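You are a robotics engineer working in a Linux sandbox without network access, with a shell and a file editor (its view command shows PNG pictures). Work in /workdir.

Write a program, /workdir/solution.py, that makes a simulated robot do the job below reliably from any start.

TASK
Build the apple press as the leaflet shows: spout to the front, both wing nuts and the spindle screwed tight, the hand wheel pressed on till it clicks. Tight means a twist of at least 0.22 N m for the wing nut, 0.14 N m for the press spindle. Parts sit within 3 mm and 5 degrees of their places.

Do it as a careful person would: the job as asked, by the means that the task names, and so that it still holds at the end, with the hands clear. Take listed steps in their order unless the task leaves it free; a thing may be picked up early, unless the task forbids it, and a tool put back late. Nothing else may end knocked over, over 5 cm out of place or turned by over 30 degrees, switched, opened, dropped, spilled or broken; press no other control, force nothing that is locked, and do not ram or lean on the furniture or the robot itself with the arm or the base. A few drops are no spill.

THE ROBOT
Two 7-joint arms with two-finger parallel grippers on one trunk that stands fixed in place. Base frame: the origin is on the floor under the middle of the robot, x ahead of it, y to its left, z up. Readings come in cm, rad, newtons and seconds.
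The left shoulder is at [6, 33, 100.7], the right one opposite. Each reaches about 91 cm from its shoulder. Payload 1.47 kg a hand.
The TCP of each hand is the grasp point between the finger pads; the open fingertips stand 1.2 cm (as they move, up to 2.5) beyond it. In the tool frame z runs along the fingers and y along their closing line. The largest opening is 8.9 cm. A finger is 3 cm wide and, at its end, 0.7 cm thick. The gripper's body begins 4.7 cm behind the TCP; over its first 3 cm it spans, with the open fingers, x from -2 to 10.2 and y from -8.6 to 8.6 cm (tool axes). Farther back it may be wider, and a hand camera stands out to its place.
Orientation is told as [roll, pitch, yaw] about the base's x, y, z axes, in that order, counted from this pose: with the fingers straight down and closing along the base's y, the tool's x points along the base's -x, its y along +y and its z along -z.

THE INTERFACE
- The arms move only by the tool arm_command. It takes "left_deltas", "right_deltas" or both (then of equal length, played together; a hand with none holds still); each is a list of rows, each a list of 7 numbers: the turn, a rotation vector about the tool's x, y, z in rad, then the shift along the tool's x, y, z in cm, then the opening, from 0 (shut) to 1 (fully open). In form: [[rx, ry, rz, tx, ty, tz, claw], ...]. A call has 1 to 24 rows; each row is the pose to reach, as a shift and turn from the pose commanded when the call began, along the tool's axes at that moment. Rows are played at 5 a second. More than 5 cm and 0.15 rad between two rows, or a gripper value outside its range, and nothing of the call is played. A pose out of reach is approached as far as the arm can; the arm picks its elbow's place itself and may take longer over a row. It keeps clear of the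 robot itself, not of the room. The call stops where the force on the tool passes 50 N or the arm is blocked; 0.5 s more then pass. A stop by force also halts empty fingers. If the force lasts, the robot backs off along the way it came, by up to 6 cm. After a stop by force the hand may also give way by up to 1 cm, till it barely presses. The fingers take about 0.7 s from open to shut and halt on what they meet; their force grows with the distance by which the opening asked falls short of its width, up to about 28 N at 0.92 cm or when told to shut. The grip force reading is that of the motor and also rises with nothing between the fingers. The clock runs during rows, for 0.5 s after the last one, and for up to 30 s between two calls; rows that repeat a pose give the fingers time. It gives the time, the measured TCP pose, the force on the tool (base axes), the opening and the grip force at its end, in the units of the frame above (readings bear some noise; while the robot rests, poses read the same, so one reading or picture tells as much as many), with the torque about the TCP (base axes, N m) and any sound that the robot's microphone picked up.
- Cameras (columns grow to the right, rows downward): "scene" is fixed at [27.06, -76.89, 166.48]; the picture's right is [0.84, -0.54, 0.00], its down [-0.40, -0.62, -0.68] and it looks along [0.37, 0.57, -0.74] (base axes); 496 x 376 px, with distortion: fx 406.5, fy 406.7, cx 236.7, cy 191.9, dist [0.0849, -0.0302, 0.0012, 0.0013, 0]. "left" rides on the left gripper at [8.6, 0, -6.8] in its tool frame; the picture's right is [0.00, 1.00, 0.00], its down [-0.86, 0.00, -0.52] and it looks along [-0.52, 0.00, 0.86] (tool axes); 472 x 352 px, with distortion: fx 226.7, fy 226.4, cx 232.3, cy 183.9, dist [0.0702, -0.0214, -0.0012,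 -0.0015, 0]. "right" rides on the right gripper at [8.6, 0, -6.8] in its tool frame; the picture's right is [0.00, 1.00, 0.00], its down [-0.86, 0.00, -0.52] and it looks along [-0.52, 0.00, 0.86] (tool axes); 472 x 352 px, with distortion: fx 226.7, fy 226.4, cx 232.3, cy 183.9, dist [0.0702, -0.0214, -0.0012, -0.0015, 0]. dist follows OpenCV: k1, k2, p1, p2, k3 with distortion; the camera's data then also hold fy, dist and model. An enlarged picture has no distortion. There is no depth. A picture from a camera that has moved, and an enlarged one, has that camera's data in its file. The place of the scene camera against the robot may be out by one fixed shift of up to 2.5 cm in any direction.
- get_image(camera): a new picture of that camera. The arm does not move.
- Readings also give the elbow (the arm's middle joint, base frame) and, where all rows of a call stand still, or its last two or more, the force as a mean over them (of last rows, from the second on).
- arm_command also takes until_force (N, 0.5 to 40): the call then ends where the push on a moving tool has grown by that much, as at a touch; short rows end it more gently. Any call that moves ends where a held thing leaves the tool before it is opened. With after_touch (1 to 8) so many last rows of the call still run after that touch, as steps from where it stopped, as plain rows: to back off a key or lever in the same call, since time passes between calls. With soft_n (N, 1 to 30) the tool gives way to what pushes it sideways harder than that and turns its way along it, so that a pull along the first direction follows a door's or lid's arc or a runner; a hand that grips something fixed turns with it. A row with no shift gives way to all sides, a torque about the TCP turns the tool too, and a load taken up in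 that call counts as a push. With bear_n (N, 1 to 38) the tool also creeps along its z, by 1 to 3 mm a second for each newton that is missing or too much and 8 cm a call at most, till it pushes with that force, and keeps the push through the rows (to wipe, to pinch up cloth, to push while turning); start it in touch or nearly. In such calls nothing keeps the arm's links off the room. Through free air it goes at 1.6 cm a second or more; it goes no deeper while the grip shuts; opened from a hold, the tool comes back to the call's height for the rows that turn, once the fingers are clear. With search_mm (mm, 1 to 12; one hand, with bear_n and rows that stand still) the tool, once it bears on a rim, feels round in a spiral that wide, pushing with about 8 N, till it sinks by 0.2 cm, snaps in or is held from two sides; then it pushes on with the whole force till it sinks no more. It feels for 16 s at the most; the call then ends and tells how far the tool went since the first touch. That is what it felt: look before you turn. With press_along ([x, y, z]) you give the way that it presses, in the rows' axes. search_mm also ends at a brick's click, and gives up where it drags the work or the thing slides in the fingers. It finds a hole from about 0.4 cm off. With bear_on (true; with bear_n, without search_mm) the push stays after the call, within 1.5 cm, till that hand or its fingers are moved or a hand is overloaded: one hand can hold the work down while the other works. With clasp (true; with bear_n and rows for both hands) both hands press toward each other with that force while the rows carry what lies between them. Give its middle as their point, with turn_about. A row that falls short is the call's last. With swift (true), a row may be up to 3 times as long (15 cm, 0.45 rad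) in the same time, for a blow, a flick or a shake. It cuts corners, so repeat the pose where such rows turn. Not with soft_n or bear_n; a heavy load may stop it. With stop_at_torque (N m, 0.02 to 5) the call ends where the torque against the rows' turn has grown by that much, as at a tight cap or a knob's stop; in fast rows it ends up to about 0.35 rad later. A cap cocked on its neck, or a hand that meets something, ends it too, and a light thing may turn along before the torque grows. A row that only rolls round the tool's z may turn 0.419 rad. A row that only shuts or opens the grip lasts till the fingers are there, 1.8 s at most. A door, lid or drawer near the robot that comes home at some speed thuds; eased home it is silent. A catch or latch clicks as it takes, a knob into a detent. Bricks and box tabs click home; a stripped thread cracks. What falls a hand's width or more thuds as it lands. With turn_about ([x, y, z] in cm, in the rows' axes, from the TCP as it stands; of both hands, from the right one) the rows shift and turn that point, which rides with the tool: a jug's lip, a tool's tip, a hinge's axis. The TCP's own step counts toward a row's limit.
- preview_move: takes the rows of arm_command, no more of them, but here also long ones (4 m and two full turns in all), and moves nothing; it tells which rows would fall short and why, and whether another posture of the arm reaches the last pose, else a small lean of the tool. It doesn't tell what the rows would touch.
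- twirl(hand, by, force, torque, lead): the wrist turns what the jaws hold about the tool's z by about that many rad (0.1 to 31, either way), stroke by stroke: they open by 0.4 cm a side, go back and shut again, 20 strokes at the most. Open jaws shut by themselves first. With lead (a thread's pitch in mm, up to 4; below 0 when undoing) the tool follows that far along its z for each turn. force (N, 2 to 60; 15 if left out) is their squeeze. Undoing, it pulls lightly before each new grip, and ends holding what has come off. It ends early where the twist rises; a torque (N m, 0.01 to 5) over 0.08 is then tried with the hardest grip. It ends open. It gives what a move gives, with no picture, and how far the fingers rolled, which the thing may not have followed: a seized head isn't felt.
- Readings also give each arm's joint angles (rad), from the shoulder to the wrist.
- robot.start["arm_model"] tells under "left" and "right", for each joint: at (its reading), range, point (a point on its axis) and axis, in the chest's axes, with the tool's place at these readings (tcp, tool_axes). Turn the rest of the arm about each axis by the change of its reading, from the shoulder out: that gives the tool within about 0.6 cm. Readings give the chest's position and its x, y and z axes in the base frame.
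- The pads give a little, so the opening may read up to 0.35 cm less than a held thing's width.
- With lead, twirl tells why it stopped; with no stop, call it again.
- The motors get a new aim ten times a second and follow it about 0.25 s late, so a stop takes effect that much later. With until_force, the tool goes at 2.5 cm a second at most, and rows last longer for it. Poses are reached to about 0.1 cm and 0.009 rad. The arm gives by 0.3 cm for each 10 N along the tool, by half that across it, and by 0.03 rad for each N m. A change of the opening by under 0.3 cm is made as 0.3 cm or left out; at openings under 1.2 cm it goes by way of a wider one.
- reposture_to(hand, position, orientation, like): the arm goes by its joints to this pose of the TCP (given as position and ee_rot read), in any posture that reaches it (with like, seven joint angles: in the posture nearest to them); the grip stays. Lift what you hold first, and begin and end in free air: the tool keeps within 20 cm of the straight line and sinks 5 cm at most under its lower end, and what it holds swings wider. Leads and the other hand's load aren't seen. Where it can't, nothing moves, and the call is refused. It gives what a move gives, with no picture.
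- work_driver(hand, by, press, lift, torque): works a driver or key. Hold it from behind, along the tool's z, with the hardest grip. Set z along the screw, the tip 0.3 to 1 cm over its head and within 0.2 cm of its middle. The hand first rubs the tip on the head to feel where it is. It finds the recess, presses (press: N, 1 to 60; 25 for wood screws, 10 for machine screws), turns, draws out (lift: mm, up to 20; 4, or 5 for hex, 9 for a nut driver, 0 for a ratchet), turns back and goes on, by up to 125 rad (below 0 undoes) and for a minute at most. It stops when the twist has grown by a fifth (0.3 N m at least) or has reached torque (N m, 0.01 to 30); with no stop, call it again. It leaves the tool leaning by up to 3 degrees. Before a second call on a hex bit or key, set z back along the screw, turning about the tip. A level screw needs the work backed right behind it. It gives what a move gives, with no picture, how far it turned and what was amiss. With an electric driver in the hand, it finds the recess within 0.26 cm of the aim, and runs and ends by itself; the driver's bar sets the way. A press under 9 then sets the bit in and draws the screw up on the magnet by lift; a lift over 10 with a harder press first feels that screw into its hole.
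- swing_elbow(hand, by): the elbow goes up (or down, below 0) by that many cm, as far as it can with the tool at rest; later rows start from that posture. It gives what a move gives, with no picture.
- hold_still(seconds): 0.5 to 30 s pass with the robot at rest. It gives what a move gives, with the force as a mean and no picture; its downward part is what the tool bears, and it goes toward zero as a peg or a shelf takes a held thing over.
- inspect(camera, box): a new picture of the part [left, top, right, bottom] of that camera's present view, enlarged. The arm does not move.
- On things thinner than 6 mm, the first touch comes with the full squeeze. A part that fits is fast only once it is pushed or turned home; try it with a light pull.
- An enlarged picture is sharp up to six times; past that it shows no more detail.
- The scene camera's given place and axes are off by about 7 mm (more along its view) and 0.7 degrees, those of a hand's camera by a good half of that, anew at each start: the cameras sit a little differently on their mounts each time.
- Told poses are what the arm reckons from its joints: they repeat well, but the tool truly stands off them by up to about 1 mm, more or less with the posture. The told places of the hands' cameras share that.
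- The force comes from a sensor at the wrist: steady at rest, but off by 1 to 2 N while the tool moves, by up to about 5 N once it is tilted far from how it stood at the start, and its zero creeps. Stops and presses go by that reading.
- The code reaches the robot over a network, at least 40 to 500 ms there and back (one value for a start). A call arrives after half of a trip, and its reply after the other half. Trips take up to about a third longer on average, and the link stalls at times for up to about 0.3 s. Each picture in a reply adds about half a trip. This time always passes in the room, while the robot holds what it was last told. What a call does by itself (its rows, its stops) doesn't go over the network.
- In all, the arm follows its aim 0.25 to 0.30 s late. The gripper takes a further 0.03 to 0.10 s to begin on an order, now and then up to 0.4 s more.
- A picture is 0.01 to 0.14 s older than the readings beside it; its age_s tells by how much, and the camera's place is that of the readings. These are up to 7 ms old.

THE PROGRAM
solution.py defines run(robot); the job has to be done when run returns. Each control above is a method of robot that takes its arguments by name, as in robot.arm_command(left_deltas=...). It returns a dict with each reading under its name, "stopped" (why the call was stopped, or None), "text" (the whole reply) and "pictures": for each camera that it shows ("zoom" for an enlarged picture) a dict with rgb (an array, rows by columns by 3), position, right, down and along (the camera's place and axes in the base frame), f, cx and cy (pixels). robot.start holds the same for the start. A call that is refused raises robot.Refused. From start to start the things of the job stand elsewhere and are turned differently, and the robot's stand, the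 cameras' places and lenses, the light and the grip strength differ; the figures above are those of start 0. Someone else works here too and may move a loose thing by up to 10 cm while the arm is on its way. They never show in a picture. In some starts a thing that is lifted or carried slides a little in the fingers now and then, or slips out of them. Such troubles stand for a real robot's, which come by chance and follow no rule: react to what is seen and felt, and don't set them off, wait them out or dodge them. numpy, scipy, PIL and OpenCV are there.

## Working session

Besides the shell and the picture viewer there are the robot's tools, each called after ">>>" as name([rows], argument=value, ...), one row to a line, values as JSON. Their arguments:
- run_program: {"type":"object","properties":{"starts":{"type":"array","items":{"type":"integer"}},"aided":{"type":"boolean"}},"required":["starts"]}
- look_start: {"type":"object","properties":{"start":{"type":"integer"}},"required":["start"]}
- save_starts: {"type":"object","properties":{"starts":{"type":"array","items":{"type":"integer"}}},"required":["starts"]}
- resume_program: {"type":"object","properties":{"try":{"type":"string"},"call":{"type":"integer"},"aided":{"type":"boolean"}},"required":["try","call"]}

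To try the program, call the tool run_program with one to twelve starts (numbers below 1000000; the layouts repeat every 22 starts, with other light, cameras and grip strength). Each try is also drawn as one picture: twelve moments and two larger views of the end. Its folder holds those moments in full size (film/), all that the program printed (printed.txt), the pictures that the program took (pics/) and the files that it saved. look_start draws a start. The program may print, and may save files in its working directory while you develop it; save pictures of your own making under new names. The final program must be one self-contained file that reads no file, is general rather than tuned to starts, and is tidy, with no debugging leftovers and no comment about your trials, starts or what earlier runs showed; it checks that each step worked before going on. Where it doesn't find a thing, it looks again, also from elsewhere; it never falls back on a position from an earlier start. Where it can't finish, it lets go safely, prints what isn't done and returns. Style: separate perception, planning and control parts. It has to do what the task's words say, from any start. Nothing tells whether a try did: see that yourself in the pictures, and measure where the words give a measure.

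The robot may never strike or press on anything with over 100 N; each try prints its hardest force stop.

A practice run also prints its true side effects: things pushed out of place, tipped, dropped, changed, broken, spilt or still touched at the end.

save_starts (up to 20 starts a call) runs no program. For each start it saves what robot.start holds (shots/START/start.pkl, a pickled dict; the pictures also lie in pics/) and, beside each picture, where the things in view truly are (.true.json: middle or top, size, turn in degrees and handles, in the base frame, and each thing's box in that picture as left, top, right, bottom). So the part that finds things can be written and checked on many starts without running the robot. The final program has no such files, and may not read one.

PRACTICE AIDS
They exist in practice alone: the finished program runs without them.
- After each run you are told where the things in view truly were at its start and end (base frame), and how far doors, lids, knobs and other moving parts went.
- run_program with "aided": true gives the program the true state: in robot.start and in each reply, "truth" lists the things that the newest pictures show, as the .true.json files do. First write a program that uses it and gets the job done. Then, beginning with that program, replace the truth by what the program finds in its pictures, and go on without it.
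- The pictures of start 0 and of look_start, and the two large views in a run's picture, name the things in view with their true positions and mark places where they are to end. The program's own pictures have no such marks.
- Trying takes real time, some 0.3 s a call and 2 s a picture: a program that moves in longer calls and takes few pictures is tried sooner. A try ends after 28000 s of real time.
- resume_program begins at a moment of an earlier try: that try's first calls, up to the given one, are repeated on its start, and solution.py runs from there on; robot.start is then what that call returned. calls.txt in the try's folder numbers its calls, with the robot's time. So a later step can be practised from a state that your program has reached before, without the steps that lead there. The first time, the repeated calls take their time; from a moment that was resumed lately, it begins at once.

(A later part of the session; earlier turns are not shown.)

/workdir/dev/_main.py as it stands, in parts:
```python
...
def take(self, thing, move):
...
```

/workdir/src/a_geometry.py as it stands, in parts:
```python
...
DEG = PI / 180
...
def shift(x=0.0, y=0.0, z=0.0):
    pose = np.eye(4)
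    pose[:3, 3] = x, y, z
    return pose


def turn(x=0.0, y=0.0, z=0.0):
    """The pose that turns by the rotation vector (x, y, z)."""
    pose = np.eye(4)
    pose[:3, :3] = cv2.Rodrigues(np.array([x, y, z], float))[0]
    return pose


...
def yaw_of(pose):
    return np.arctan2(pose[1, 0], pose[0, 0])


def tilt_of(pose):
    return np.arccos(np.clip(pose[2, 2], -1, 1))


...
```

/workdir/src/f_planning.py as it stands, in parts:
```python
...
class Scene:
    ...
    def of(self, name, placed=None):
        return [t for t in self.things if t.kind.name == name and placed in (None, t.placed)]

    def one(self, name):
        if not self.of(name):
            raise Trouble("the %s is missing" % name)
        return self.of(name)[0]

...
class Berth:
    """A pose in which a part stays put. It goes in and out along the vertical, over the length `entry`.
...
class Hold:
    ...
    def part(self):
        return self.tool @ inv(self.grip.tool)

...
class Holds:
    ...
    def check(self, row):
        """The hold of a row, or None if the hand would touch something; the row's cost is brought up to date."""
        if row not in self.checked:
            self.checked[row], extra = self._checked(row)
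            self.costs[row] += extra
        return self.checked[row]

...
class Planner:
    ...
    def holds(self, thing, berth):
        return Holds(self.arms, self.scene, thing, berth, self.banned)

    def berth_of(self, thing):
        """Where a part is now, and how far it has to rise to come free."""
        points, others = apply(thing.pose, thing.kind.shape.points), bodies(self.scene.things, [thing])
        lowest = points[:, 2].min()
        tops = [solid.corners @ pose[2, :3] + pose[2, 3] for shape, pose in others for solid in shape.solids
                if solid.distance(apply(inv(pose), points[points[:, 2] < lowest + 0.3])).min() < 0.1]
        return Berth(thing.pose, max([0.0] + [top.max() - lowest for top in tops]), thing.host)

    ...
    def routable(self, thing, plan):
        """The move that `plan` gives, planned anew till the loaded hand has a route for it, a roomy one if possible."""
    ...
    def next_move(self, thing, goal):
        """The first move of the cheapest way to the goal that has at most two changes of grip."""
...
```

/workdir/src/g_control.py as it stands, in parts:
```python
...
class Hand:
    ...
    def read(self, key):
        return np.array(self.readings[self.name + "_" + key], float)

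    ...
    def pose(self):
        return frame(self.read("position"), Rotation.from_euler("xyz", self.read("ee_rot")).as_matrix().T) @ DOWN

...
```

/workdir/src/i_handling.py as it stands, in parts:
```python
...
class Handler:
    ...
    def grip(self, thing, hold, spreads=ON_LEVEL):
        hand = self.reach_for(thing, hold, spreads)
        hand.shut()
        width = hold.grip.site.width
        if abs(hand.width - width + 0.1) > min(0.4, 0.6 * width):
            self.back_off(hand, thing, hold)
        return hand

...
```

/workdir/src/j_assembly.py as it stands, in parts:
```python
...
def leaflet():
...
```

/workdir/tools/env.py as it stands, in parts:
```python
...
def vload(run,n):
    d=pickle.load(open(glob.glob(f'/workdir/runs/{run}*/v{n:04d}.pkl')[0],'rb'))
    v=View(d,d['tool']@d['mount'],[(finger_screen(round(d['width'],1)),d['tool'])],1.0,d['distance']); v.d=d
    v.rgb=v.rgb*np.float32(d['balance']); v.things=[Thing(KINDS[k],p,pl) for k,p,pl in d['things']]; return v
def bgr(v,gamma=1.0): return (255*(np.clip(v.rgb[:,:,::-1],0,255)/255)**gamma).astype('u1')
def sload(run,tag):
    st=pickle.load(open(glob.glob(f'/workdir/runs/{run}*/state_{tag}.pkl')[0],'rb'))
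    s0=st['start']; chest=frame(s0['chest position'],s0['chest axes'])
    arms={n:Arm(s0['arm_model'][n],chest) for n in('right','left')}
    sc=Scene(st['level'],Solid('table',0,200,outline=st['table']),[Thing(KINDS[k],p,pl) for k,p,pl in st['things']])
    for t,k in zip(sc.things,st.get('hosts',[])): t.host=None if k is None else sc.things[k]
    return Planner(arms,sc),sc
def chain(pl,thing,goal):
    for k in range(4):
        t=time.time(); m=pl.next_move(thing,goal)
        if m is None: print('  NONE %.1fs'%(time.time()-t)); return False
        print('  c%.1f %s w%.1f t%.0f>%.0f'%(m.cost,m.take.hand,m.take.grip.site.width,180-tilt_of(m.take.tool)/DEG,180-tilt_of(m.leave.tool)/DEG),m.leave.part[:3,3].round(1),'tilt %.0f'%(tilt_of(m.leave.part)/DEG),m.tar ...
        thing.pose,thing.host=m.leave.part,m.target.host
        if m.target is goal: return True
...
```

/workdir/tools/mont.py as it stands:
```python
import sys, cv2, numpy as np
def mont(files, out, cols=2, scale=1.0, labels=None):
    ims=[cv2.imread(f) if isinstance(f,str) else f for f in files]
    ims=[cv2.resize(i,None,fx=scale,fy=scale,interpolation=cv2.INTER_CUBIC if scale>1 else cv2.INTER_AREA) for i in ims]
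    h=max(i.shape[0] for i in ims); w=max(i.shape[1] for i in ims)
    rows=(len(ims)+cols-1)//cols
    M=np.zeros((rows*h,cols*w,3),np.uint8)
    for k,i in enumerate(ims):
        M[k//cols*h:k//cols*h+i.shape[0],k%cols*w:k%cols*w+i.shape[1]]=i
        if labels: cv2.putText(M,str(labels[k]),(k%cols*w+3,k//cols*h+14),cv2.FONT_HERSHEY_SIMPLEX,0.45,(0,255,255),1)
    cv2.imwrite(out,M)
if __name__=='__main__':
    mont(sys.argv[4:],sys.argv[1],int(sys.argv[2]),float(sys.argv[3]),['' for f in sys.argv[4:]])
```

```bash
cd /workdir; sed -n 325,350p src/f_planning.py; cat src/i_handling.py
```

```text
    def routable(self, thing, plan):
        """The move that `plan` gives, planned anew till the loaded hand has a route for it, a roomy one if possible."""
        banned = len(self.banned)
        for roomy in (True, False):
            for _ in range(12):
                if (move := plan()) is None:
                    break
                if (hold := self.obstructed(thing, move, roomy)) is None:
                    return move
                self.ban(hold)
            del self.banned[banned:]
        raise Trouble("no way to move the " + thing.kind.name)

    def obstructed(self, thing, move, roomy):
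        """None if the loaded hand has a route for a move, else the hold that is to blame."""
        arm, grip, holds = self.arms[move.take.hand], move.take.grip, (move.take, move.leave)
        balls = hand_with(grip.site.width, (thing.kind.shape, inv(grip.tool)))
        poses = [shift(z=berth.entry + HOVER) @ hold.tool for hold, berth in zip(holds, (move.source, move.target))]
        ends = [(pose, arm.solve(pose, hold.joints)[0][0], balls) for hold, pose in zip(holds, poses)]
        with contextlib.suppress(Trouble):
            self.route(move.take.hand, *ends, [thing], roomy)
            return None
        obstacles, floor = bodies(self.scene.things, [thing]), self.scene.level + LOOSE_HEIGHT
        headroom = [max([pose[2, 3] for _, pose, _ in self.exits(arm, end, balls, obstacles, floor, ROOMY)], default=0)
                    for end in ends]


# ======================================================================================
# Control: taking parts up, putting them down, screwing and pressing
# ======================================================================================

TOUCH, BUMP, DRAG = 5.0, 8.0, 38.0
SEATED, MOST_GIVE = 0.4, 4.4


@dataclass(frozen=True)
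class Thread:
    """The pitch (mm) of a screw, the torque (N m) with which it is tightened, and the number of the site for that."""
    pitch: float
    torque: float
    site: int


def between_pads(hand, thing, hold):
    """A thing's pose in the hand, once the jaws have pushed it to their middle."""
    grasp = inv(hand.pose) @ thing.pose
    return shift(y=-apply(grasp, hold.grip.site.at[:3, 3])[1]) @ grasp


class Handler:
    """Takes parts from berth to berth and fastens them, checking each stage by sight and touch."""

    def __init__(self, mover, lookout):
        self.mover, self.lookout = mover, lookout
        self.scene, self.planner, self.hands = mover.scene, mover.planner, mover.hands

    def reach_for(self, thing, hold, spreads):
        """Brings an open hand round a thing, by a fresh look at it, and gives that hand."""
        hand, thing.pose = self.hands[hold.hand], hold.part
        with self.planner.on_trial(hold):
            self.mover.travel(hand, hold.standoff, hold.joints, hold.opening)
            if not self.lookout.sight(hand, thing, spreads):
                raise Lost(thing)
        thing.pose = nearest_twin(thing.kind, thing.pose, hold.part)
        tool = thing.pose @ hold.grip.tool
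        if gap(tool, hold.tool)[0] > 0.8 or gap(tool, hold.tool)[1] > 6 * DEG:
            raise Trouble("the %s stands otherwise than was planned for" % thing.kind.name)
        tool = shift(z=-hold.grip.site.sink) @ tool
        hand.go(shift(*hold.away) @ tool)
        if hand.feel(tool, SLOW, BUMP) and hand.feel(tool, SLOW, BUMP):
            self.back_off(hand, thing, hold)
        return hand

    def back_off(self, hand, thing, hold):
        hand.open_to(hold.opening)
        hand.go(shift(*hold.away) @ thing.pose @ hold.grip.tool)
        self.planner.ban(hold)
        raise Lost(thing, "could not be gripped")

    def grip(self, thing, hold, spreads=ON_LEVEL):
        hand = self.reach_for(thing, hold, spreads)
        hand.shut()
        width = hold.grip.site.width
        if abs(hand.width - width + 0.1) > min(0.4, 0.6 * width):
            self.back_off(hand, thing, hold)
        return hand

    def take(self, thing, move):
        hand = self.grip(thing, move.take)
        self.mover.sounds.clear()
        hand.load, hand.grasp, hand.span, thing.host = thing, between_pads(hand, thing, move.take), hand.width, None
        hand.go(shift(z=move.source.entry + HOVER) @ hand.aim, 2 * SLOW)
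        self.lookout.check_grasp(hand)
        return hand

    def aim(self, hand, berth, pose, spreads):
        """Where the load has to go, by a fresh look at it and at what is to receive it."""
        self.lookout.check_grasp(hand)
        if berth.host is None:
            return pose
        before = berth.host.pose
        self.lookout.check_host(hand, berth.host, spreads)
        return berth.host.pose @ inv(before) @ pose

    def lower(self, hand, pose, entry):
        """Lowers the load to a pose till it bears, and gives by how much it stands proud."""
        tool = pose @ inv(hand.grasp)
        hand.go(shift(z=entry + 0.4) @ tool, SLOW)
        heights = np.arange(entry + 0.4, -1.2, -CREEP)
        heights = heights[(heights > entry - 0.6) | (heights < 0.6) | (np.arange(len(heights)) % 3 == 0)]
        proud = np.inf
        for _ in range(4):
            hand.follow(shifted(tool, heights[heights < hand.aim[2, 3] - tool[2, 3], None] * UP), until_force=TOUCH)
            before, proud = proud, hand.load.pose[2, 3] - pose[2, 3]
            if proud < 0.12 or before - proud < 0.08:
                break
        return proud

    def insert(self, hand, berth, pose):
        """Lowers the load into a berth, feeling for the way in if need be. Gives the pose reached, or None."""
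        for spreads in (NEAR_LEVEL, ON_LEVEL):
            pose = self.aim(hand, berth, pose, spreads)
            touch = self.lower(hand, pose, berth.entry)
            if touch < (SEATED if berth.host else HOVER):
                return pose
            if berth.host:
                hand.seek(BUMP, 3)
                proud = hand.load.pose[2, 3] - pose[2, 3]
                if proud < SEATED + np.clip(touch - berth.entry, 0, SEATED):
                    hand.feel(shift(z=proud) @ pose @ inv(hand.grasp), CREEP, 3.0)
                    return pose
            hand.go(shift(z=pose[2, 3] + berth.entry + HOVER - hand.load.pose[2, 3]) @ hand.aim, SLOW)
        return None

    def let_go(self, hand, hold):
        hand.relax()
        hand.load = None
        hand.open_to(hold.opening)
        hand.go(shift(*hold.away) @ hand.aim, 2 * SLOW)

    def put(self, hand, hold, berth):
        """Leaves the load in a berth."""
        thing = hand.load
        self.mover.travel(hand, shift(z=berth.entry + HOVER) @ hold.part @ inv(hand.grasp), hold.joints)
        pose = self.insert(hand, berth, hold.part)
        if pose is None:
            self.planner.ban(hold)
            raise Lost(berth.host or thing, "did not take the " + thing.kind.name if berth.host else "found no footing")
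        self.let_go(hand, hold)
        thing.pose, thing.host = pose @ inv(hold.part) @ berth.rest, berth.host
        if not (self.lookout.sight(hand, thing, AS_LEFT) or self.lookout.confirm(thing, AS_LEFT)):
            raise Lost(thing)

    def carry(self, thing, plan):
        """Makes the move that `plan` gives."""
        move = self.planner.routable(thing, plan)
        self.put(self.take(thing, move), move.leave, move.target)
        return move

    def bring(self, thing, goal):
        """Brings a part to its goal, changing the grip on the way where that is needed."""
        for _ in range(4):
            if self.carry(thing, lambda: self.planner.next_move(thing, goal)).target is goal:
                return
        raise Trouble("the %s did not get to its place" % thing.kind.name)

    def nudge(self, thing, hold, change):
        """Slides a part a little on its seat, if it can be gripped."""
        pose = thing.pose
        with contextlib.suppress(Trouble):
            hand = self.grip(thing, hold)
            try:
                hand.go(change @ thing.pose @ inv(between_pads(hand, thing, hold)), CREEP)
                pose = change @ pose
            finally:
                self.let_go(hand, hold)
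        thing.pose = nearest_twin(thing.kind, thing.pose, pose)
        self.scene.move(thing, pose)

    def set_down(self, hand):
        """Lays whatever the jaws still hold on a free part of the table, and opens them."""
        thing = hand.load
        hand.span = 0.0
        hand.call("hold_still", seconds=1.0)
        if hand.width > 0.15:
            self.mover.travel(hand, *self.planner.free_ground(hand.name, hand.pose, hand.balls, [thing]))
            hand.feel(shift(z=-4 * HOVER) @ hand.aim, SLOW / 2, TOUCH)
            hand.relax()
        hand.load = None
        hand.open_to(hand.width + 2.4)

    def pull(self, base, hold, offset):
        """Drags the base by one of its posts; the aim runs ahead, as the arm gives under the load."""
        hand = self.grip(base, hold)
        start, way = hand.aim, unit(offset)
        for _ in range(4):
            missing = min(way @ (offset - (hand.pose - start)[:3, 3]), MOST_GIVE - gap(hand.aim, hand.pose)[0])
            if missing < 0.3 or hand.feel(shift(*missing * way) @ hand.aim, SLOW, DRAG):
                break
        moved = (hand.pose - start)[:3, 3] * (1, 1, 0)
        post = np.argmin(np.linalg.norm(posts_of(base.pose) - start[:3, 3], axis=1))
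        base.pose = dragged(base.pose, post, moved)[-1]
        self.let_go(hand, hold)
        if not self.lookout.sight(hand, base, reach=1.5):
            raise Lost(base)

    def run_down(self, thing, seat, thread):
        """Turns a part that stands on its thread till it meets its seat."""
        hold = self.planner.turning_hold(thing, seat)
        hand = self.reach_for(thing, hold, ON_AXIS)
        for _ in range(8):
            stopped = hand.twirl(4 * PI, thread.pitch)
            hand.open_to(hold.opening)
            gripped = hand.pose @ inv(hold.grip.tool)
            thing.pose = shift(*thing.pose[:2, 3], gripped[2, 3]) @ turn(z=yaw_of(gripped))
            if not self.lookout.sight(hand, thing, ON_AXIS) or stopped:
                break
            hand.go(nearest_twin(thing.kind, thing.pose, gripped) @ hold.grip.tool, SLOW)
        hand.go(shift(*hold.away) @ hand.aim, 2 * SLOW)
        if abs(thing.pose[2, 3] - seat[2, 3]) > SEATED:
            raise Trouble("the %s has not gone down to its seat" % thing.kind.name)
        thing.pose = shift(z=seat[2, 3] - thing.pose[2, 3]) @ thing.pose

    def tighten(self, thing, seat, thread):
        """Tightens a seated screw in a grip that can't slide round it."""
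        hold = self.planner.turning_hold(thing, seat, thread.site)
        hand = self.grip(thing, hold, ON_AXIS)
        tight = hand.twist(thread.torque)
        self.let_go(hand, hold)
        if not (self.lookout.sight(hand, thing, ON_AXIS) and tight):
            raise Trouble("the %s is not tight" % thing.kind.name)
        thing.pose = shift(z=seat[2, 3] - thing.pose[2, 3]) @ thing.pose

    def press(self, thing, seat):
        """Pushes a part home with the shut fingers, harder and harder till it is heard to snap on."""
        hold = self.planner.turning_hold(thing, seat)
        hand, top = self.hands[hold.hand], corners_of(thing)[:, 2].max()
        tool = shift(z=top + fingertip(0) - hold.tool[2, 3]) @ hold.tool
        self.mover.travel(hand, shift(z=HOVER) @ tool, hold.joints, 0)
        hand.open_to(0)
        hand.feel(shift(z=-HOVER) @ tool, SLOW / 2, TOUCH)
        for force in (20.0, 30.0, 40.0, None):
            if not self.mover.heard_snap():
                hand.relax()
                hand.follow(line(hand.aim, shift(z=-MOST_GIVE) @ hand.aim, 0.21), **({"until_force": force} if force else {}))
        hand.relax()
        hand.go(shift(z=3.0) @ tool, 2 * SLOW)
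        if not self.mover.heard_snap():
            raise Trouble("the %s did not snap on" % thing.kind.name)
        thing.pose = shift(z=seat[2, 3] - thing.pose[2, 3]) @ thing.pose
```

```bash
cd /workdir; cat src/j_assembly.py; ls runs/051_start44 | grep -v '^o0\|^v0'; ls runs/051_start44 | tail -25
```

```text
# ======================================================================================
# Control: the steps of the leaflet
# ======================================================================================

ATTEMPTS = 10
NUT_THREAD, SPINDLE_THREAD = Thread(1.25, 0.33, -1), Thread(1.75, 0.21, 0)
CONCENTRIC = ("pan", "disc", "hoop", "plate")


@dataclass(eq=False)
class Step:
    """A part goes to `place` in the frame of its host, over the length `entry`.

    A part that is fastened first rests higher by `travel`; it is then screwed down or, with no thread, pressed down.
    With `centring`, the step ends with a check that the round parts stand in the middle of the base.
    """
    title: str
    part: str
    host: str = None
    place: np.ndarray = None
    entry: float = 0.0
    travel: float = 0.0
    thread: Thread = None
    centring: bool = False


def leaflet():
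    sides = {"first": -POST_X, "second": POST_X}
    yield Step("base within reach", "base")
    yield Step("juice pan", "pan", "base", shift(z=BASE_TOP), 1.3, centring=True)
    yield Step("basket disc", "disc", "pan", shift(z=PAN_FLOOR), 1.2, centring=True)
    for number, k in enumerate((2, 6, 1, 3, 5, 7, 0, 4), 1):
        yield Step("stave %d" % number, "stave", "disc", slot(k), DISC_FACE - SLOT_FLOOR, centring=number == 8)
    yield Step("basket hoop", "hoop", "disc", shift(z=SLOT_FLOOR + STAVE_LENGTH - HOOP_RECESS), HOOP_RECESS, centring=True)
    yield Step("pressing plate", "plate", "base", shift(z=BASE_TOP + PAN_FLOOR + DISC_TOP), 5.2, centring=True)
    for side, x in sides.items():
        yield Step(side + " spacer", "spacer", "base", shift(x, 0, POST_TOP), ROD_TOP - POST_TOP)
    yield Step("cross beam", "beam", "base", shift(z=BEAM_LEVEL), ROD_TOP - BEAM_LEVEL)
    for side, x in sides.items():
        seat = BEAM_LEVEL + BEAM_TOP
        yield Step(side + " wing nut", "nut", "base", shift(x, 0, seat), NUT_SLIDE, ROD_TOP - NUT_SLIDE - seat, NUT_THREAD)
    yield Step("spindle", "spindle", "beam", shift(z=BUSH_TOP - THREAD_LENGTH), SPINDLE_SLIDE,
               THREAD_LENGTH - SPINDLE_SLIDE, SPINDLE_THREAD)
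    yield Step("hand wheel", "wheel", "spindle", shift(z=COLLAR_TOP), PIN_TOP - COLLAR_TOP - SNAP_DEPTH, SNAP_DEPTH,
               centring=True)


def true_place(thing, scene):
    """The pose in which a round part stands in the middle of the base, and square to it if that shows.

    Once the staves are in, the disc can only be moved with the pan, so the two share what they are apart.
    """
    base = scene.one("base")
    place = shift(*base.pose[:2, 3], thing.pose[2, 3]) @ turn(z=yaw_of(base.pose if thing.kind.spins else thing.pose))
    if thing.kind.name == "pan" and scene.of("stave", True):
        disc = scene.one("disc")
        return blend(place, true_place(disc, scene) @ inv(disc.pose) @ thing.pose, 0.6)
    return place


def is_true(pose, place):
    """Whether a round part's middle, and a point as far out as the staves, are near enough to their places."""
    distance, angle = gap(pose, place)
    return distance < 0.14 and distance + SLOT_RADIUS * angle < 0.2


class Assembly:
    """Works through the leaflet, and tries a step again when something has gone wrong."""

    def __init__(self, robot):
        self.mover = Mover(robot)
        self.lookout = Lookout(self.mover)
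        self.handler = Handler(self.mover, self.lookout)
        self.scene, self.planner = self.mover.scene, self.mover.planner
        self.steps, self.fitted, self.finished = list(leaflet()), {}, {}

    def undone(self):
        return [step for step in self.steps if self.finished.get(step) not in self.scene.things]

    def place_base(self):
        scene, planner, base = self.scene, self.planner, self.scene.one("base")
        walk = Walk(planner)
        way = walk.plan()
        keep_out = [(base.kind.shape, pose) for pose in way[::3] + way[-1:]]
        for thing in [t for t in scene.things if t is not base and t.kind.sites and walk.room(way, [t]).min() < 1.0]:
            self.handler.carry(thing, lambda: planner.move_aside(thing, keep_out))
        for _ in range(20):
            pull = walk.shortfall(base.pose) > 0 and walk.next_pull(base.pose, scene.things, (7, 5, 3, 1.5))
            if not pull:
                break
            self.handler.pull(base, walk.hold(*pull), pull[1])
        return base

    def fit_part(self, step):
        """Brings a part to where it rests before it is fastened, and checks that it sits there."""
        scene, host, place = self.scene, self.scene.one(step.host), shift(z=step.travel) @ step.place
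        goal = Berth(host.pose @ place, step.entry, host)
        loose = scene.of(step.part, False)
        thing = self.planner.easiest([t for t in loose if t.host is host] or loose, goal)
        self.handler.bring(thing, goal)
        distance, angle = gap(thing.pose, host.pose @ place)
        if step.part not in CONCENTRIC and (distance > 0.25 or angle > 3.5 * DEG):
            raise Trouble("the %s sits askew" % step.part)
        return thing

    def true_up(self):
        """Centres on the base the round parts, which have some play in their seats; the lowest comes first."""
        base = self.scene.one("base")
        things = [thing for name in CONCENTRIC for thing in self.scene.of(name, True)]
        for _ in range(6):
            self.lookout.compare(base, things)
            for thing in things:
                place = true_place(thing, self.scene)
                hold = not is_true(thing.pose, place) and self.planner.holds(thing, Berth(thing.pose)).best()
                if hold:
                    self.handler.nudge(thing, hold, place @ inv(thing.pose))
                    break
            else:
                return

    def work_on(self, step):
        scene = self.scene
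        if self.fitted.get(step) not in scene.things:
            if not scene.of(step.part, False):
                self.lookout.find(KINDS[step.part])
            self.fitted[step] = self.fit_part(step) if step.host else self.place_base()
            self.fitted[step].placed = True
        thing = self.fitted[step]
        if step.thread:
            self.handler.run_down(thing, thing.host.pose @ step.place, step.thread)
            self.handler.tighten(thing, thing.host.pose @ step.place, step.thread)
        elif step.travel:
            self.handler.press(thing, thing.host.pose @ step.place)
        if step.centring:
            self.true_up()
        self.finished[step] = thing

    def free_hands(self):
        """Sets down what is still held, and gives those things."""
        loads = [(hand, hand.load) for hand in self.mover.hands.values() if hand.load]
        for hand, _ in loads:
            self.handler.set_down(hand)
        return [load for _, load in loads]

    def attempt(self, step, lost):
        """One attempt at a step; `lost` lists the things that have to be looked for first."""
        try:
            for thing in self.free_hands():
                lost[:] = [other for other in lost if other is not thing] + [thing]
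            while lost:
                self.lookout.recover(lost.pop())
            self.work_on(step)
            self.planner.banned.clear()
        except Trouble as trouble:
            print("%s: %s" % (step.title, trouble))
            lost += [trouble.thing] if isinstance(trouble, Lost) else []

    def build(self):
        self.mover.unfold()
        self.lookout.get_bearings()
        self.go_on()

    def go_on(self):
        attempts, lost = collections.Counter(), []
        while (steps := self.undone()) and attempts[steps[0]] < ATTEMPTS:
            attempts[steps[0]] += 1
            self.attempt(steps[0], lost)

    def withdraw(self):
        """Lets go of everything and takes the hands out of the way."""
        with contextlib.suppress(Trouble):
            self.free_hands()
        for hand in self.mover.hands.values():
            with contextlib.suppress(Trouble):
                self.mover.rest(hand)


def run(robot):
    assembly = Assembly(robot)
    try:
        assembly.build()
    except Trouble as trouble:
        print(trouble)
    finally:
        assembly.withdraw()
    undone = assembly.undone()
    print("Not done: " + ", ".join(step.title for step in undone) if undone else "The press is built.")
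calls.txt
film
film.png
full.txt
log.txt
pics
printed.txt
solution.py
state_base_within_reach.pkl
state_basket_disc.pkl
state_basket_hoop.pkl
state_cross_beam.pkl
state_first_spacer.pkl
state_first_wing_nut.pkl
state_found.pkl
state_juice_pan.pkl
state_pressing_plate.pkl
state_second_spacer.pkl
state_stave_1.pkl
state_stave_2.pkl
state_stave_3.pkl
state_stave_4.pkl
state_stave_5.pkl
state_stave_6.pkl
state_stave_7.pkl
state_stave_8.pkl
v0561.pkl
v0564.pkl
v0565.pkl
v0571.pkl
v0578.pkl
v0583.pkl
v0588.pkl
v0589.pkl
v0595.pkl
v0601.pkl
v0606.pkl
v0610.pkl
v0611.pkl
v0616.pkl
v0618.pkl
v0622.pkl
v0626.pkl
v0630.pkl
v0633.pkl
v0640.pkl
v0643.pkl
v0646.pkl
v0648.pkl
v0650.pkl
v0652.pkl
```

```bash
cd /workdir; cat > tmp/n44.py <<'E'
exec(open('/workdir/tools/env.py').read())
pl,sc=sload('051_start44','first_wing_nut')
for t in sc.things: print(t.kind.name,t.placed,t.pose[:3,3].round(1),round(yaw_of(t.pose)/DEG),round(tilt_of(t.pose)/DEG))
v=vload('051_start44',652)
print([ (t.kind.name,t.pose[:3,3].round(2)) for t in v.things if not t.placed])
ims=[]
for n in (643,646,648,650,652):
    v=vload('051_start44',n); ims.append(bgr(v)); print(n,v.d.keys() if n==643 else '', ims[-1].shape)
cv2.imwrite('/workdir/tmp/n44.jpg',np.vstack([np.hstack([cv2.resize(i,(640,477)) for i in ims[:2]]),np.hstack([cv2.resize(i,(640,477)) for i in ims[3:]])]))
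print(sc.table.outline)
E
python3 tmp/n44.py
```

```text
base True [ 65.3 -12.5  74. ] 104 0
beam True [ 65.2 -12.4  87.5] 104 0
pan True [ 65.4 -12.5  75.3] 104 0
disc True [ 65.4 -12.5  75.7] 105 0
wheel False [ 66. -52.  74.] 63 0
plate True [ 65.2 -12.4  78.9] 104 0
rack False [55.9 18.6 74. ] 92 0
stave True [ 66.6 -17.3  76.3] -165 0
stave True [ 70.2 -11.3  76.3] -76 0
stave True [ 69.6 -15.   76.3] -121 0
stave True [64.1 -7.7 76.3] 15 0
stave True [ 62.8 -16.6  76.3] 150 0
stave True [ 61.1 -10.   76.3] 59 0
stave True [ 60.6 -13.7  76.3] 105 0
stave True [67.8 -8.3 76.3] -30 0
holder False [ 64. -42.  74.] 1 0
spacer True [62.8 -2.  83.5] 104 0
spacer True [ 67.9 -22.9  83.5] 104 0
spindle False [ 64.  -42.   74.5] 15 0
nut False [ 59.  -42.5  74.9] -106 90
nut True [ 67.9 -23.   89.9] 87 0
hoop True [ 65.3 -12.5  82.4] 104 0
[('wheel', array([ 65.99, -52.04,  74.04])), ('rack', array([55.91, 18.57, 74.04])), ('holder', array([ 64.04, -41.99,  74.04])), ('spindle', array([ 63.98, -41.99,  74.54]))]
643 dict_keys(['rgb', 'f', 'cx', 'cy', 'tool', 'mount', 'balance', 'width', 'distance', 'things', 'truth']) (351, 472, 3)
646  (351, 472, 3)
648  (351, 472, 3)
650  (351, 472, 3)
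652  (351, 472, 3)
[[ 93.5 -73. ]
 [ 93.   52.5]
 [ 51.   53. ]
 [ 51.  -73. ]]
```

View /workdir/tmp/n44.jpg

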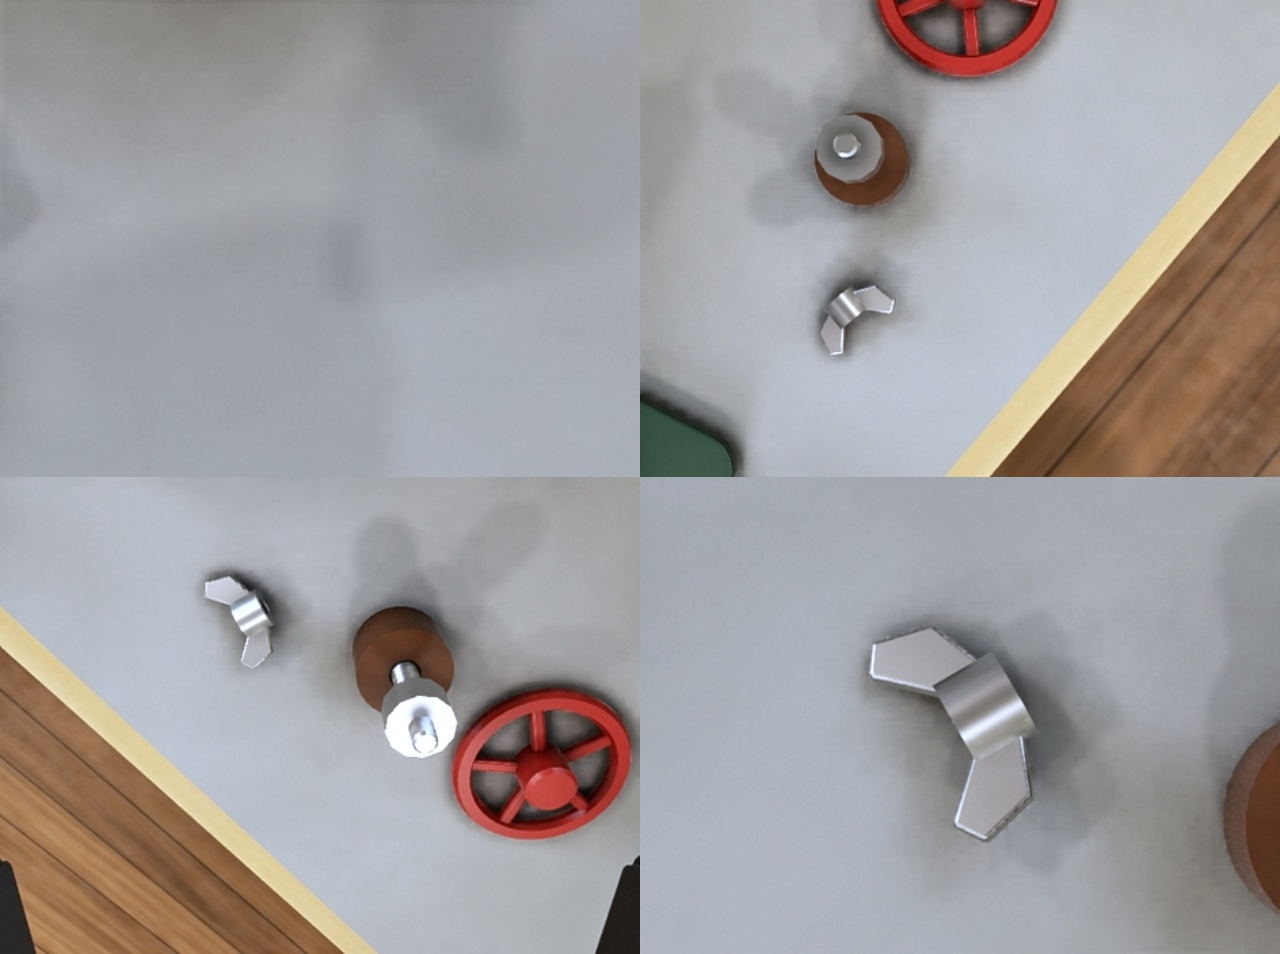

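```bash
cd /workdir; cat > tmp/n44.py <<'E'
exec(open('/workdir/tools/env.py').read())
pl,sc=sload('051_start44','first_wing_nut')
nut=sc.of('nut',False)[0]
old=nut.pose.copy()
print(old)
base=sc.one('base')
st=[s for s in leaflet() if s.title=='second wing nut'][0]
goal=Berth(base.pose@shift(z=st.travel)@st.place,st.entry,base)
nut.pose=shift(60.7,-36.07,74.94)@turn(z=(-99.6-yaw_of(old)/DEG)*DEG)@shift(*-old[:3,3])@old
print(nut.pose)
v=vload('051_start44',652); print([t for t in v.d['truth'] if 'nut' in t['name']])
src=pl.holds(nut,pl.berth_of(nut))
print(len(src.costs))
ok=[]
for r in range(len(src.costs)):
    h=src.check(r)
    if h: ok.append((round(src.costs[r],1),h.hand,h.grip.site.width,round(180-tilt_of(h.tool)/DEG),h.tool[:3,2].round(2),h.tool[:3,0].round(2)))
print(len(ok))
for o in sorted(ok,key=lambda o:o[0])[:30]: print(o)
chain(pl,nut,goal)
E
python3 tmp/n44.py; grep -n "nut" runs/051_start44/full.txt | head -40 | cut -c1-220
```

```text
[[ -0.275   0.     -0.961  59.007]
 [ -0.961  -0.      0.275 -42.458]
 [  0.      1.      0.     74.937]
 [  0.      0.      0.      1.   ]]
[[ -0.167   0.     -0.986  60.7  ]
 [ -0.986  -0.      0.167 -36.07 ]
 [  0.      1.      0.     74.94 ]
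 [  0.      0.      0.      1.   ]]
[]
224
116
(np.float64(0.5), 'right', 4.5, 0, array([ 0.,  0., -1.]), array([ 0.99, -0.17,  0.  ]))
(np.float64(0.5), 'right', 4.5, 0, array([-0.,  0., -1.]), array([ 0.99, -0.17, -0.  ]))
(np.float64(1.0), 'right', 4.5, 0, array([ 0.,  0., -1.]), array([ 0.99, -0.17,  0.  ]))
(np.float64(1.0), 'right', 4.5, 0, array([ 0.,  0., -1.]), array([ 0.99, -0.17,  0.  ]))
(np.float64(1.0), 'right', 4.5, 0, array([ 0.,  0., -1.]), array([ 0.99, -0.17,  0.  ]))
(np.float64(1.0), 'right', 4.5, 0, array([-0.,  0., -1.]), array([ 0.99, -0.17, -0.  ]))
(np.float64(1.0), 'right', 4.5, 0, array([-0.,  0., -1.]), array([ 0.99, -0.17, -0.  ]))
(np.float64(1.0), 'right', 4.5, 0, array([-0.,  0., -1.]), array([ 0.99, -0.17, -0.  ]))
(np.float64(1.2), 'right', 4.5, 8, array([ 0.13, -0.02, -0.99]), array([ 0.98, -0.17,  0.13]))
(np.float64(1.2), 'right', 4.5, 8, array([ 0.13, -0.02, -0.99]), array([ 0.98, -0.17,  0.13]))
(np.float64(1.2), 'right', 4.5, 0, array([ 0.,  0., -1.]), array([ 0.99, -0.17,  0.  ]))
(np.float64(1.2), 'right', 4.5, 0, array([-0.,  0., -1.]), array([ 0.99, -0.17, -0.  ]))
(np.float64(1.2), 'right', 4.5, 8, array([ 0.13, -0.02, -0.99]), array([ 0.98, -0.17,  0.13]))
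(np.float64(1.2), 'right', 4.5, 8, array([ 0.13, -0.02, -0.99]), array([ 0.98, -0.17,  0.13]))
(np.float64(1.3), 'right', 4.5, 8, array([ 0.13, -0.02, -0.99]), array([ 0.98, -0.17,  0.13]))
(np.float64(1.3), 'right', 4.5, 8, array([ 0.13, -0.02, -0.99]), array([ 0.98, -0.17,  0.13]))
(np.float64(1.4), 'right', 4.5, 0, array([ 0.,  0., -1.]), array([ 0.99, -0.17,  0.  ]))
(np.float64(1.4), 'right', 4.5, 0, array([-0.,  0., -1.]), array([ 0.99, -0.17, -0.  ]))
(np.float64(1.5), 'right', 4.5, 8, array([ 0.13, -0.02, -0.99]), array([ 0.98, -0.17,  0.13]))
(np.float64(1.5), 'right', 4.5, 0, array([ 0.,  0., -1.]), array([ 0.99, -0.17,  0.  ]))
(np.float64(1.5), 'right', 4.5, 0, array([ 0.,  0., -1.]), array([ 0.99, -0.17,  0.  ]))
(np.float64(1.5), 'right', 4.5, 0, array([ 0.,  0., -1.]), array([ 0.99, -0.17,  0.  ]))
(np.float64(1.5), 'right', 4.5, 0, array([-0.,  0., -1.]), array([ 0.99, -0.17, -0.  ]))
(np.float64(1.5), 'right', 4.5, 0, array([-0.,  0., -1.]), array([ 0.99, -0.17, -0.  ]))
(np.float64(1.5), 'right', 4.5, 0, array([-0.,  0., -1.]), array([ 0.99, -0.17, -0.  ]))
(np.float64(1.5), 'right', 4.5, 8, array([ 0.13, -0.02, -0.99]), array([ 0.98, -0.17,  0.13]))
(np.float64(1.7), 'right', 4.5, 8, array([ 0.13, -0.02, -0.99]), array([ 0.98, -0.17,  0.13]))
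(np.float64(1.7), 'right', 4.5, 0, array([ 0.,  0., -1.]), array([ 0.99, -0.17,  0.  ]))
(np.float64(1.7), 'right', 4.5, 0, array([-0.,  0., -1.]), array([ 0.99, -0.17, -0.  ]))
(np.float64(1.7), 'right', 4.5, 8, array([ 0.13, -0.02, -0.99]), array([ 0.98, -0.17,  0.13]))
  c6.0 right w4.5 t15>43 [ 54.  -57.9  74.5] tilt 32 False 3.8s
  c0.7 right w4.5 t10>22 [62.7 -2.  90.7] tilt 0 True 0.3s
```

```bash
cd /workdir; cat > tmp/n44.py <<'E'
exec(open('/workdir/tools/env.py').read())
pl,sc=sload('051_start44','first_wing_nut')
nut=sc.of('nut',False)[0]
old=nut.pose.copy()
base=sc.one('base')
st=[s for s in leaflet() if s.title=='second wing nut'][0]
goal=Berth(base.pose@shift(z=st.travel)@st.place,st.entry,base)
nut.pose=shift(60.7,-36.07,74.94)@turn(z=(-99.6-yaw_of(old)/DEG)*DEG)@shift(*-old[:3,3])@old
ob=pl.obstructed
def obs(thing,m,roomy):
    t=time.time(); r=ob(thing,m,roomy)
    print('  c%.1f %s w%.1f t%.0f>%.0f'%(m.cost,m.take.hand,m.take.grip.site.width,180-tilt_of(m.take.tool)/DEG,180-tilt_of(m.leave.tool)/DEG),m.leave.part[:3,3].round(1),roomy,'OK' if r is None else 'take' if r is m.take else 'leave','%.1f'%(time.time()-t))
    return r
pl.obstructed=obs
t=time.time()
try: pl.routable(nut,lambda: pl.next_move(nut,goal))
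except Trouble as e: print(e)
print(time.time()-t)
E
python3 tmp/n44.py; cat src/h_lookout.py; tail -20 runs/051_start44/log.txt | cut -c1-250
```

```text
  c6.0 right w4.5 t15>43 [ 54.  -57.9  74.5] True OK 0.3
4.2605743408203125


# ======================================================================================
# Control: looking about
# ======================================================================================

FINGER_SHOTS = ((0.2, (130, 190, 340, 346)), (0.55, (100, 150, 370, 352)), (1.0, (45, 72, 425, 352)))
FINGER_STATIONS = {"right": -58, "left": 32}
STATIONS = (("left", 47), ("left", 21), ("right", -6), ("right", -33), ("right", -60))
OVERVIEW, TILES = (70, 0, 400, 246), ((138, 95, 326, 235), (138, 0, 326, 140))


def corners_of(thing):
    return apply(thing.pose, np.vstack([solid.corners for solid in thing.kind.shape.solids]))


def ball(point, radius):
    return point + radius * np.vstack([np.eye(3), -np.eye(3)])


class Lookout:
    """Takes pictures with the hands' cameras and keeps the scene up to date."""

    def __init__(self, mover):
        self.mover, self.scene, self.planner, self.hands = mover, mover.scene, mover.planner, mover.hands
        self.last_seen = {}

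    def survey(self, shifted_by=(0, 0)):
        """Pictures of the whole table, as (hand, picture, tool pose, box)."""
        shots = []
        for name, y in STATIONS:
            hand = self.hands[name]
            self.mover.travel(hand, outward(53 + shifted_by[0], y + shifted_by[1], 112, 31 * DEG), opening=FULL_OPENING)
            shots += [(hand, hand.picture(box), hand.pose, box) for box in (OVERVIEW,) + TILES]
        return shots

    @staticmethod
    def views_for(kind, shots):
        """Large parts are looked for in the overviews, small ones in the enlarged tiles."""
        small = kind.shape.extent < 4.5 and kind.name != "stave"
        return [hand.view_of(picture, tool, FULL_OPENING) for hand, picture, tool, box in shots if (box in TILES) == small]

    def shoot_fingers(self, hand):
        self.mover.travel(hand, outward(70, FINGER_STATIONS[hand.name], 104, 50 * DEG))
        shots = []
        for claw, box in FINGER_SHOTS:
            hand.open_to(claw * FULL_OPENING)
            hand.call("hold_still", seconds=0.6)
            shots.append((hand.picture(box), hand.width))
        return finger_views(shots)

    def sides_of(self, hand, thing, count):
        """Viewpoints on a thing that differ as much as possible."""
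        options = [o for o in self.planner.viewpoints(hand.name, thing.middle, 36, hand.balls) if o[0] < 2.6]
        chosen = options[:1]
        while len(chosen) < min(count, len(options)):
            chosen.append(max(options, key=lambda o: min(gap(o[2], c[2])[1] + 0.02 * gap(o[2], c[2])[0] for c in chosen)))
        return sorted(chosen, key=lambda option: option[3][6]), len(options)

    def calibrate(self, hand, fingers, targets):
        """Finds how the camera sits on the hand, from its fingers and from a part seen from several sides."""
        (sides, _), thing = max(((self.sides_of(hand, thing, 5), thing) for thing in targets), key=lambda e: e[0][1])
        shape, sights = thing.kind.shape, []
        for _, _, pose, joints in sides:
            self.mover.travel(hand, pose, joints)
            view = hand.look(corners_of(thing), 3.0)
            found = track([view], shape, thing.pose, ON_LEVEL, 1.5, ())
            if found.support > 0.45:
                sights.append((view, hand.pose, shape))
                thing.pose = found.pose
        for _ in range(2):
            hand.mount, thing.pose = adjust_mount(hand.mount, fingers, sights, thing.pose)
        return thing.pose[2, 3]

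    def get_bearings(self):
        """Calibrates the cameras and finds the table and all that stands on it."""
        scene = self.scene
        fingers = {hand: self.shoot_fingers(hand) for hand in self.hands.values()}
        shots = self.survey()
        for hand, views in fingers.items():
            hand.mount = adjust_mount(rough_mount(views), views)[0]
            hand.balance = white_balance([picture for owner, picture, _, box in shots if owner is hand and box == OVERVIEW])
        scene.table = Solid("table", 0, 200, outline=table_outline(self.views_for(KINDS["base"], shots), scene.level))
        self.read_survey(shots, ("base", "pan", "disc"))
        targets = scene.of("pan") + scene.of("disc")
        if targets:
            scene.level = float(np.mean([self.calibrate(hand, views, targets) for hand, views in fingers.items()]))
        scene.things.clear()
        self.read_survey(shots, [name for name, kind in KINDS.items() if kind.colour != "steel"])
        for kind in KINDS.values():
            self.comb(shots, kind)
        for holder in scene.of("holder"):
            self.last_seen["spindle"] = holder.middle
        for kind in KINDS.values():
            with contextlib.suppress(Trouble):
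                self.find(kind)

    def read_survey(self, shots, names):
        """Adds the parts that a survey shows plainly."""
        scene = self.scene
        for kind in (KINDS[name] for name in names):
            scene.things += find_parts(self.views_for(kind, shots), kind, scene.table, scene.level, scene.things, kind.count)

    def comb(self, shots, kind):
        """Looks closely at the likeliest places that a survey shows for the missing parts of a kind."""
        scene, decoys = self.scene, []
        while (missing := scene.lacks(kind)) and len(decoys) < 3:
            suspects = find_parts(self.views_for(kind, shots), kind, scene.table, scene.level, scene.things + decoys,
                                  missing, FAINT_MERIT)
            decoys += [suspect for suspect in suspects if not self.study(suspect)]
            if not suspects:
                return

    def visit(self, point, distance, tried):
        """Brings a camera over a point, and gives its hand. It shuns the lines of sight in `tried`, and adds to them."""
        def sight_line(tool):
            return (tool @ CAMERA_MOUNT)[:3, 2]

        options = [(cost + 0.01 * gap(h.pose, pose)[0] + 0.3 * gap(h.pose, pose)[1]
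                    + sum(4 * ramp(np.linalg.norm(old - sight_line(pose)), 0.7, 0) for old in tried), h, pose, joints)
                   for h in self.hands.values() for reach in (distance, distance + 8)
                   for cost, _, pose, joints in self.planner.viewpoints(h.name, point, reach, hand_with(FULL_OPENING))]
        if not options:
            raise Trouble("no viewpoint")
        _, hand, pose, joints = min(options, key=lambda option: option[0])
        tried.append(sight_line(pose))
        self.mover.travel(hand, pose, joints, FULL_OPENING)
        return hand

    def study(self, suspect):
        """Adds to the scene the part that a close look, from one side or two, shows where one is suspected."""
        scene, kind, point, tried = self.scene, suspect.kind, suspect.middle, []
        with contextlib.suppress(Trouble):
            for _ in range(2):
                view = self.visit(point, 28, tried).look(ball(point, kind.shape.extent + 2))
                if found := find_parts([view], kind, patch(point, 1.5), scene.level, scene.things, 1, sure_merit(kind)):
                    scene.things += found
                    return True
        return False

    def look_near(self, kind, point, tried, radius=12):
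        """Looks from three new sides for a part near a point; it may also lie on other things, or lean on them."""
        scene, others = self.scene, bodies(self.scene.things)
        views = [self.visit(point, 36, tried).look(ball(point, radius + kind.shape.extent)) for _ in range(3)]
        suspects = find_parts(views, kind, patch(point, radius), scene.level, scene.things, 1, FAINT_MERIT)
        rivals = [merit(views, kind, Fit(s.pose, *support(views, kind.shape, s.pose, others)), others) for s in suspects]
        value, pose = Tumble(views, kind, point, radius, scene.table, scene.level, others).best() if kind.sites else (0, EYE)
        plainly_askew = value > max(rivals + [sure_merit(kind)]) + 0.08
        if (plainly_askew or not any(self.study(suspect) for suspect in suspects)) and value > sure_merit(kind) + 0.08:
            scene.things.append(Thing(kind, pose))

    def find(self, kind):
        """Finds the missing parts of a kind: first near where one was last seen, then all over the table."""
        scene, tried = self.scene, []
        for shifted_by in ((4, 8), (-3, -8), (0, 0)):
            if scene.lacks(kind) and kind.name in self.last_seen:
                with contextlib.suppress(Trouble):
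                    self.look_near(kind, np.array([*self.last_seen[kind.name][:2], scene.level]), tried)
            if scene.lacks(kind):
                self.comb(self.survey(shifted_by), kind)
        if scene.lacks(kind):
            raise Trouble("a %s is missing" % kind.name)

    def refit(self, hand, thing, spreads, reach):
        """Fits a thing anew in a fresh picture from where the hand is."""
        view = hand.look(corners_of(thing))
        return view, track([view], thing.kind.shape, thing.pose, spreads, reach, bodies(self.scene.things, [thing]))

    def sight(self, hand, thing, spreads=ON_LEVEL, reach=0.6):
        """Brings a thing's pose up to date, and tells whether it is still there."""
        scene, others = self.scene, bodies(self.scene.things, [thing])
        view, found = self.refit(hand, thing, spreads, reach)
        by_outline = 1.2 * found.support if scene.guests(thing) else found.support - 0.22
        value, pose = max(merit([view], thing.kind, found, others), by_outline), found.pose
        if value < 0.68 and thing.host is None and len(thing.kind.stances) > 1:
            for rival, other_pose in search([view], thing.kind, patch(thing.middle, 1.0), scene.level, others):
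                if rival > value + 0.06:
                    value, pose = rival, other_pose
        there = value >= sure_merit(thing.kind)
        if there:
            scene.move(thing, pose)
        return there

    def confirm(self, thing, spreads=ON_LEVEL):
        """Tells whether a thing is where it is thought to be, by a look from one good viewpoint or two."""
        tried, distance = [], 24 + thing.kind.shape.extent
        return any(self.sight(self.visit(thing.middle, distance, tried), thing, spreads, 1.0) for _ in range(2))

    def compare(self, base, things):
        """Measures where parts stand on the base, in a picture whose camera is placed by the base itself."""
        scene, shape = self.scene, base.kind.shape
        view, found = self.refit(self.visit(base.pose[:3, 3] + 4 * UP, 36, []), base, ON_LEVEL, 0.8)
        found = fit([view], shape, found.pose, NEAR_UPRIGHT, 0.2, bodies(scene.things, [base]))
        if found.support < 0.4:
            raise Lost(base)
        view.place(base.pose @ inv(found.pose) @ view.pose)
        for thing in things:
            found = track([view], thing.kind.shape, thing.pose, ON_LEVEL, 0.5, bodies(scene.things, [thing]))
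            if found.support > 0.45 and found.count > 60:
                scene.move(thing, found.pose)

    def relocate(self, thing):
        """Looks for a thing that has gone, and takes what stood in it along to where it is now."""
        scene, company = self.scene, [thing] + self.scene.guests(thing)
        known = scene.things[:] = [other for other in scene.things if other not in company]
        self.last_seen[thing.kind.name] = thing.middle
        try:
            self.find(thing.kind)
        except Trouble:
            scene.things += company if thing.placed or not thing.kind.sites else []
            raise
        if len(company) > 1 or thing.kind.name == "base":
            found = next(other for other in scene.of(thing.kind.name) if other not in known)
            scene.things[:] = known + company
            scene.move(thing, nearest_twin(thing.kind, found.pose, thing.pose))

    def recover(self, thing):
        """Finds out what has become of a thing that was not where it was expected."""
        root = thing
        while root.host:
            root = root.host
        for suspect in dict.fromkeys([root, thing]):
            loose = suspect.kind.sites and not suspect.placed and suspect.host in [None] + self.scene.of("rack")
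            if loose or not self.confirm(suspect):
                self.relocate(suspect)

    def check_host(self, hand, host, spreads):
        """Measures, past the load, where the thing stands that is to receive it."""
        _, found = self.refit(hand, host, spreads, 0.6)
        if found.support < 0.35:
            raise Lost(host)
        self.scene.move(host, found.pose)

    def check_grasp(self, hand):
        """Measures how the load lies in the hand."""
        load = hand.load
        view = hand.look(corners_of(load))
        found = fit_held(view, load.kind.shape, load.pose, hand.pose, bodies(self.scene.things, [load]))
        if found.support < 0.3:
            raise Lost(load, "has shifted in the hand")
        hand.grasp, load.pose = inv(hand.pose) @ found.pose, found.pose
        return found
[643] sight NOT SEEN nut
[643] TROUBLE Lost('the nut is not where it was') ['carry:2452', 'take:2384', 'grip:2376', 'reach_for:2358']
[645] travel right [ 55.5 -39.2 107.7] calls 2 miss [ 0.075 -0.009  0.003] [ 0.1  -0.17  0.12] dq 0.05
[647] travel right [ 64.  -49.4  98.2] calls 1 miss [ 0.101  0.033 -0.028] [-0.17  0.01  0.23] dq 0.05
[649] travel right [ 64.  -34.9  98.2] calls 1 miss [ 0.031 -0.053 -0.048] [ 0.01 -0.01  0.28] dq 0.26
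[650] tumble nut 0.72 [ 60.73 -36.04  74.91] y80.7 t89.9 [ 59.624 -35.855  74.913] [-0.291 -0.957  0.002] []
[651] travel right [ 57.2 -38.8 100.6] calls 1 miss [ 0.007 -0.034 -0.037] [-0.14 -0.13 -0.01] dq 0.22
[652] study nut True [ 60.7  -36.07  74.94] y-99.6 t90.0
[652] look_near nut lacks 0
[652] ===== second wing nut cpu 215
[652] TROUBLE Trouble('no way to move the nut') ['bring:2458', 'carry:2451', 'g:2855', 'routable:1598']
[652] ===== second wing nut cpu 243
[652] TROUBLE Trouble('no way to move the nut') ['bring:2458', 'carry:2451', 'g:2855', 'routable:1598']
[652] ===== second wing nut cpu 272
[652] TROUBLE Trouble('no way to move the nut') ['bring:2458', 'carry:2451', 'g:2855', 'routable:1598']
[652] ===== second wing nut cpu 300
[652] TROUBLE Trouble('no way to move the nut') ['bring:2458', 'carry:2451', 'g:2855', 'routable:1598']
[652] ===== second wing nut cpu 328
[652] TROUBLE Trouble('no way to move the nut') ['bring:2458', 'carry:2451', 'g:2855', 'routable:1598']
[652] END SystemExit() ['run:2911', 'go_on:2714', 'attempt:2699', 'work_on:2874']
```

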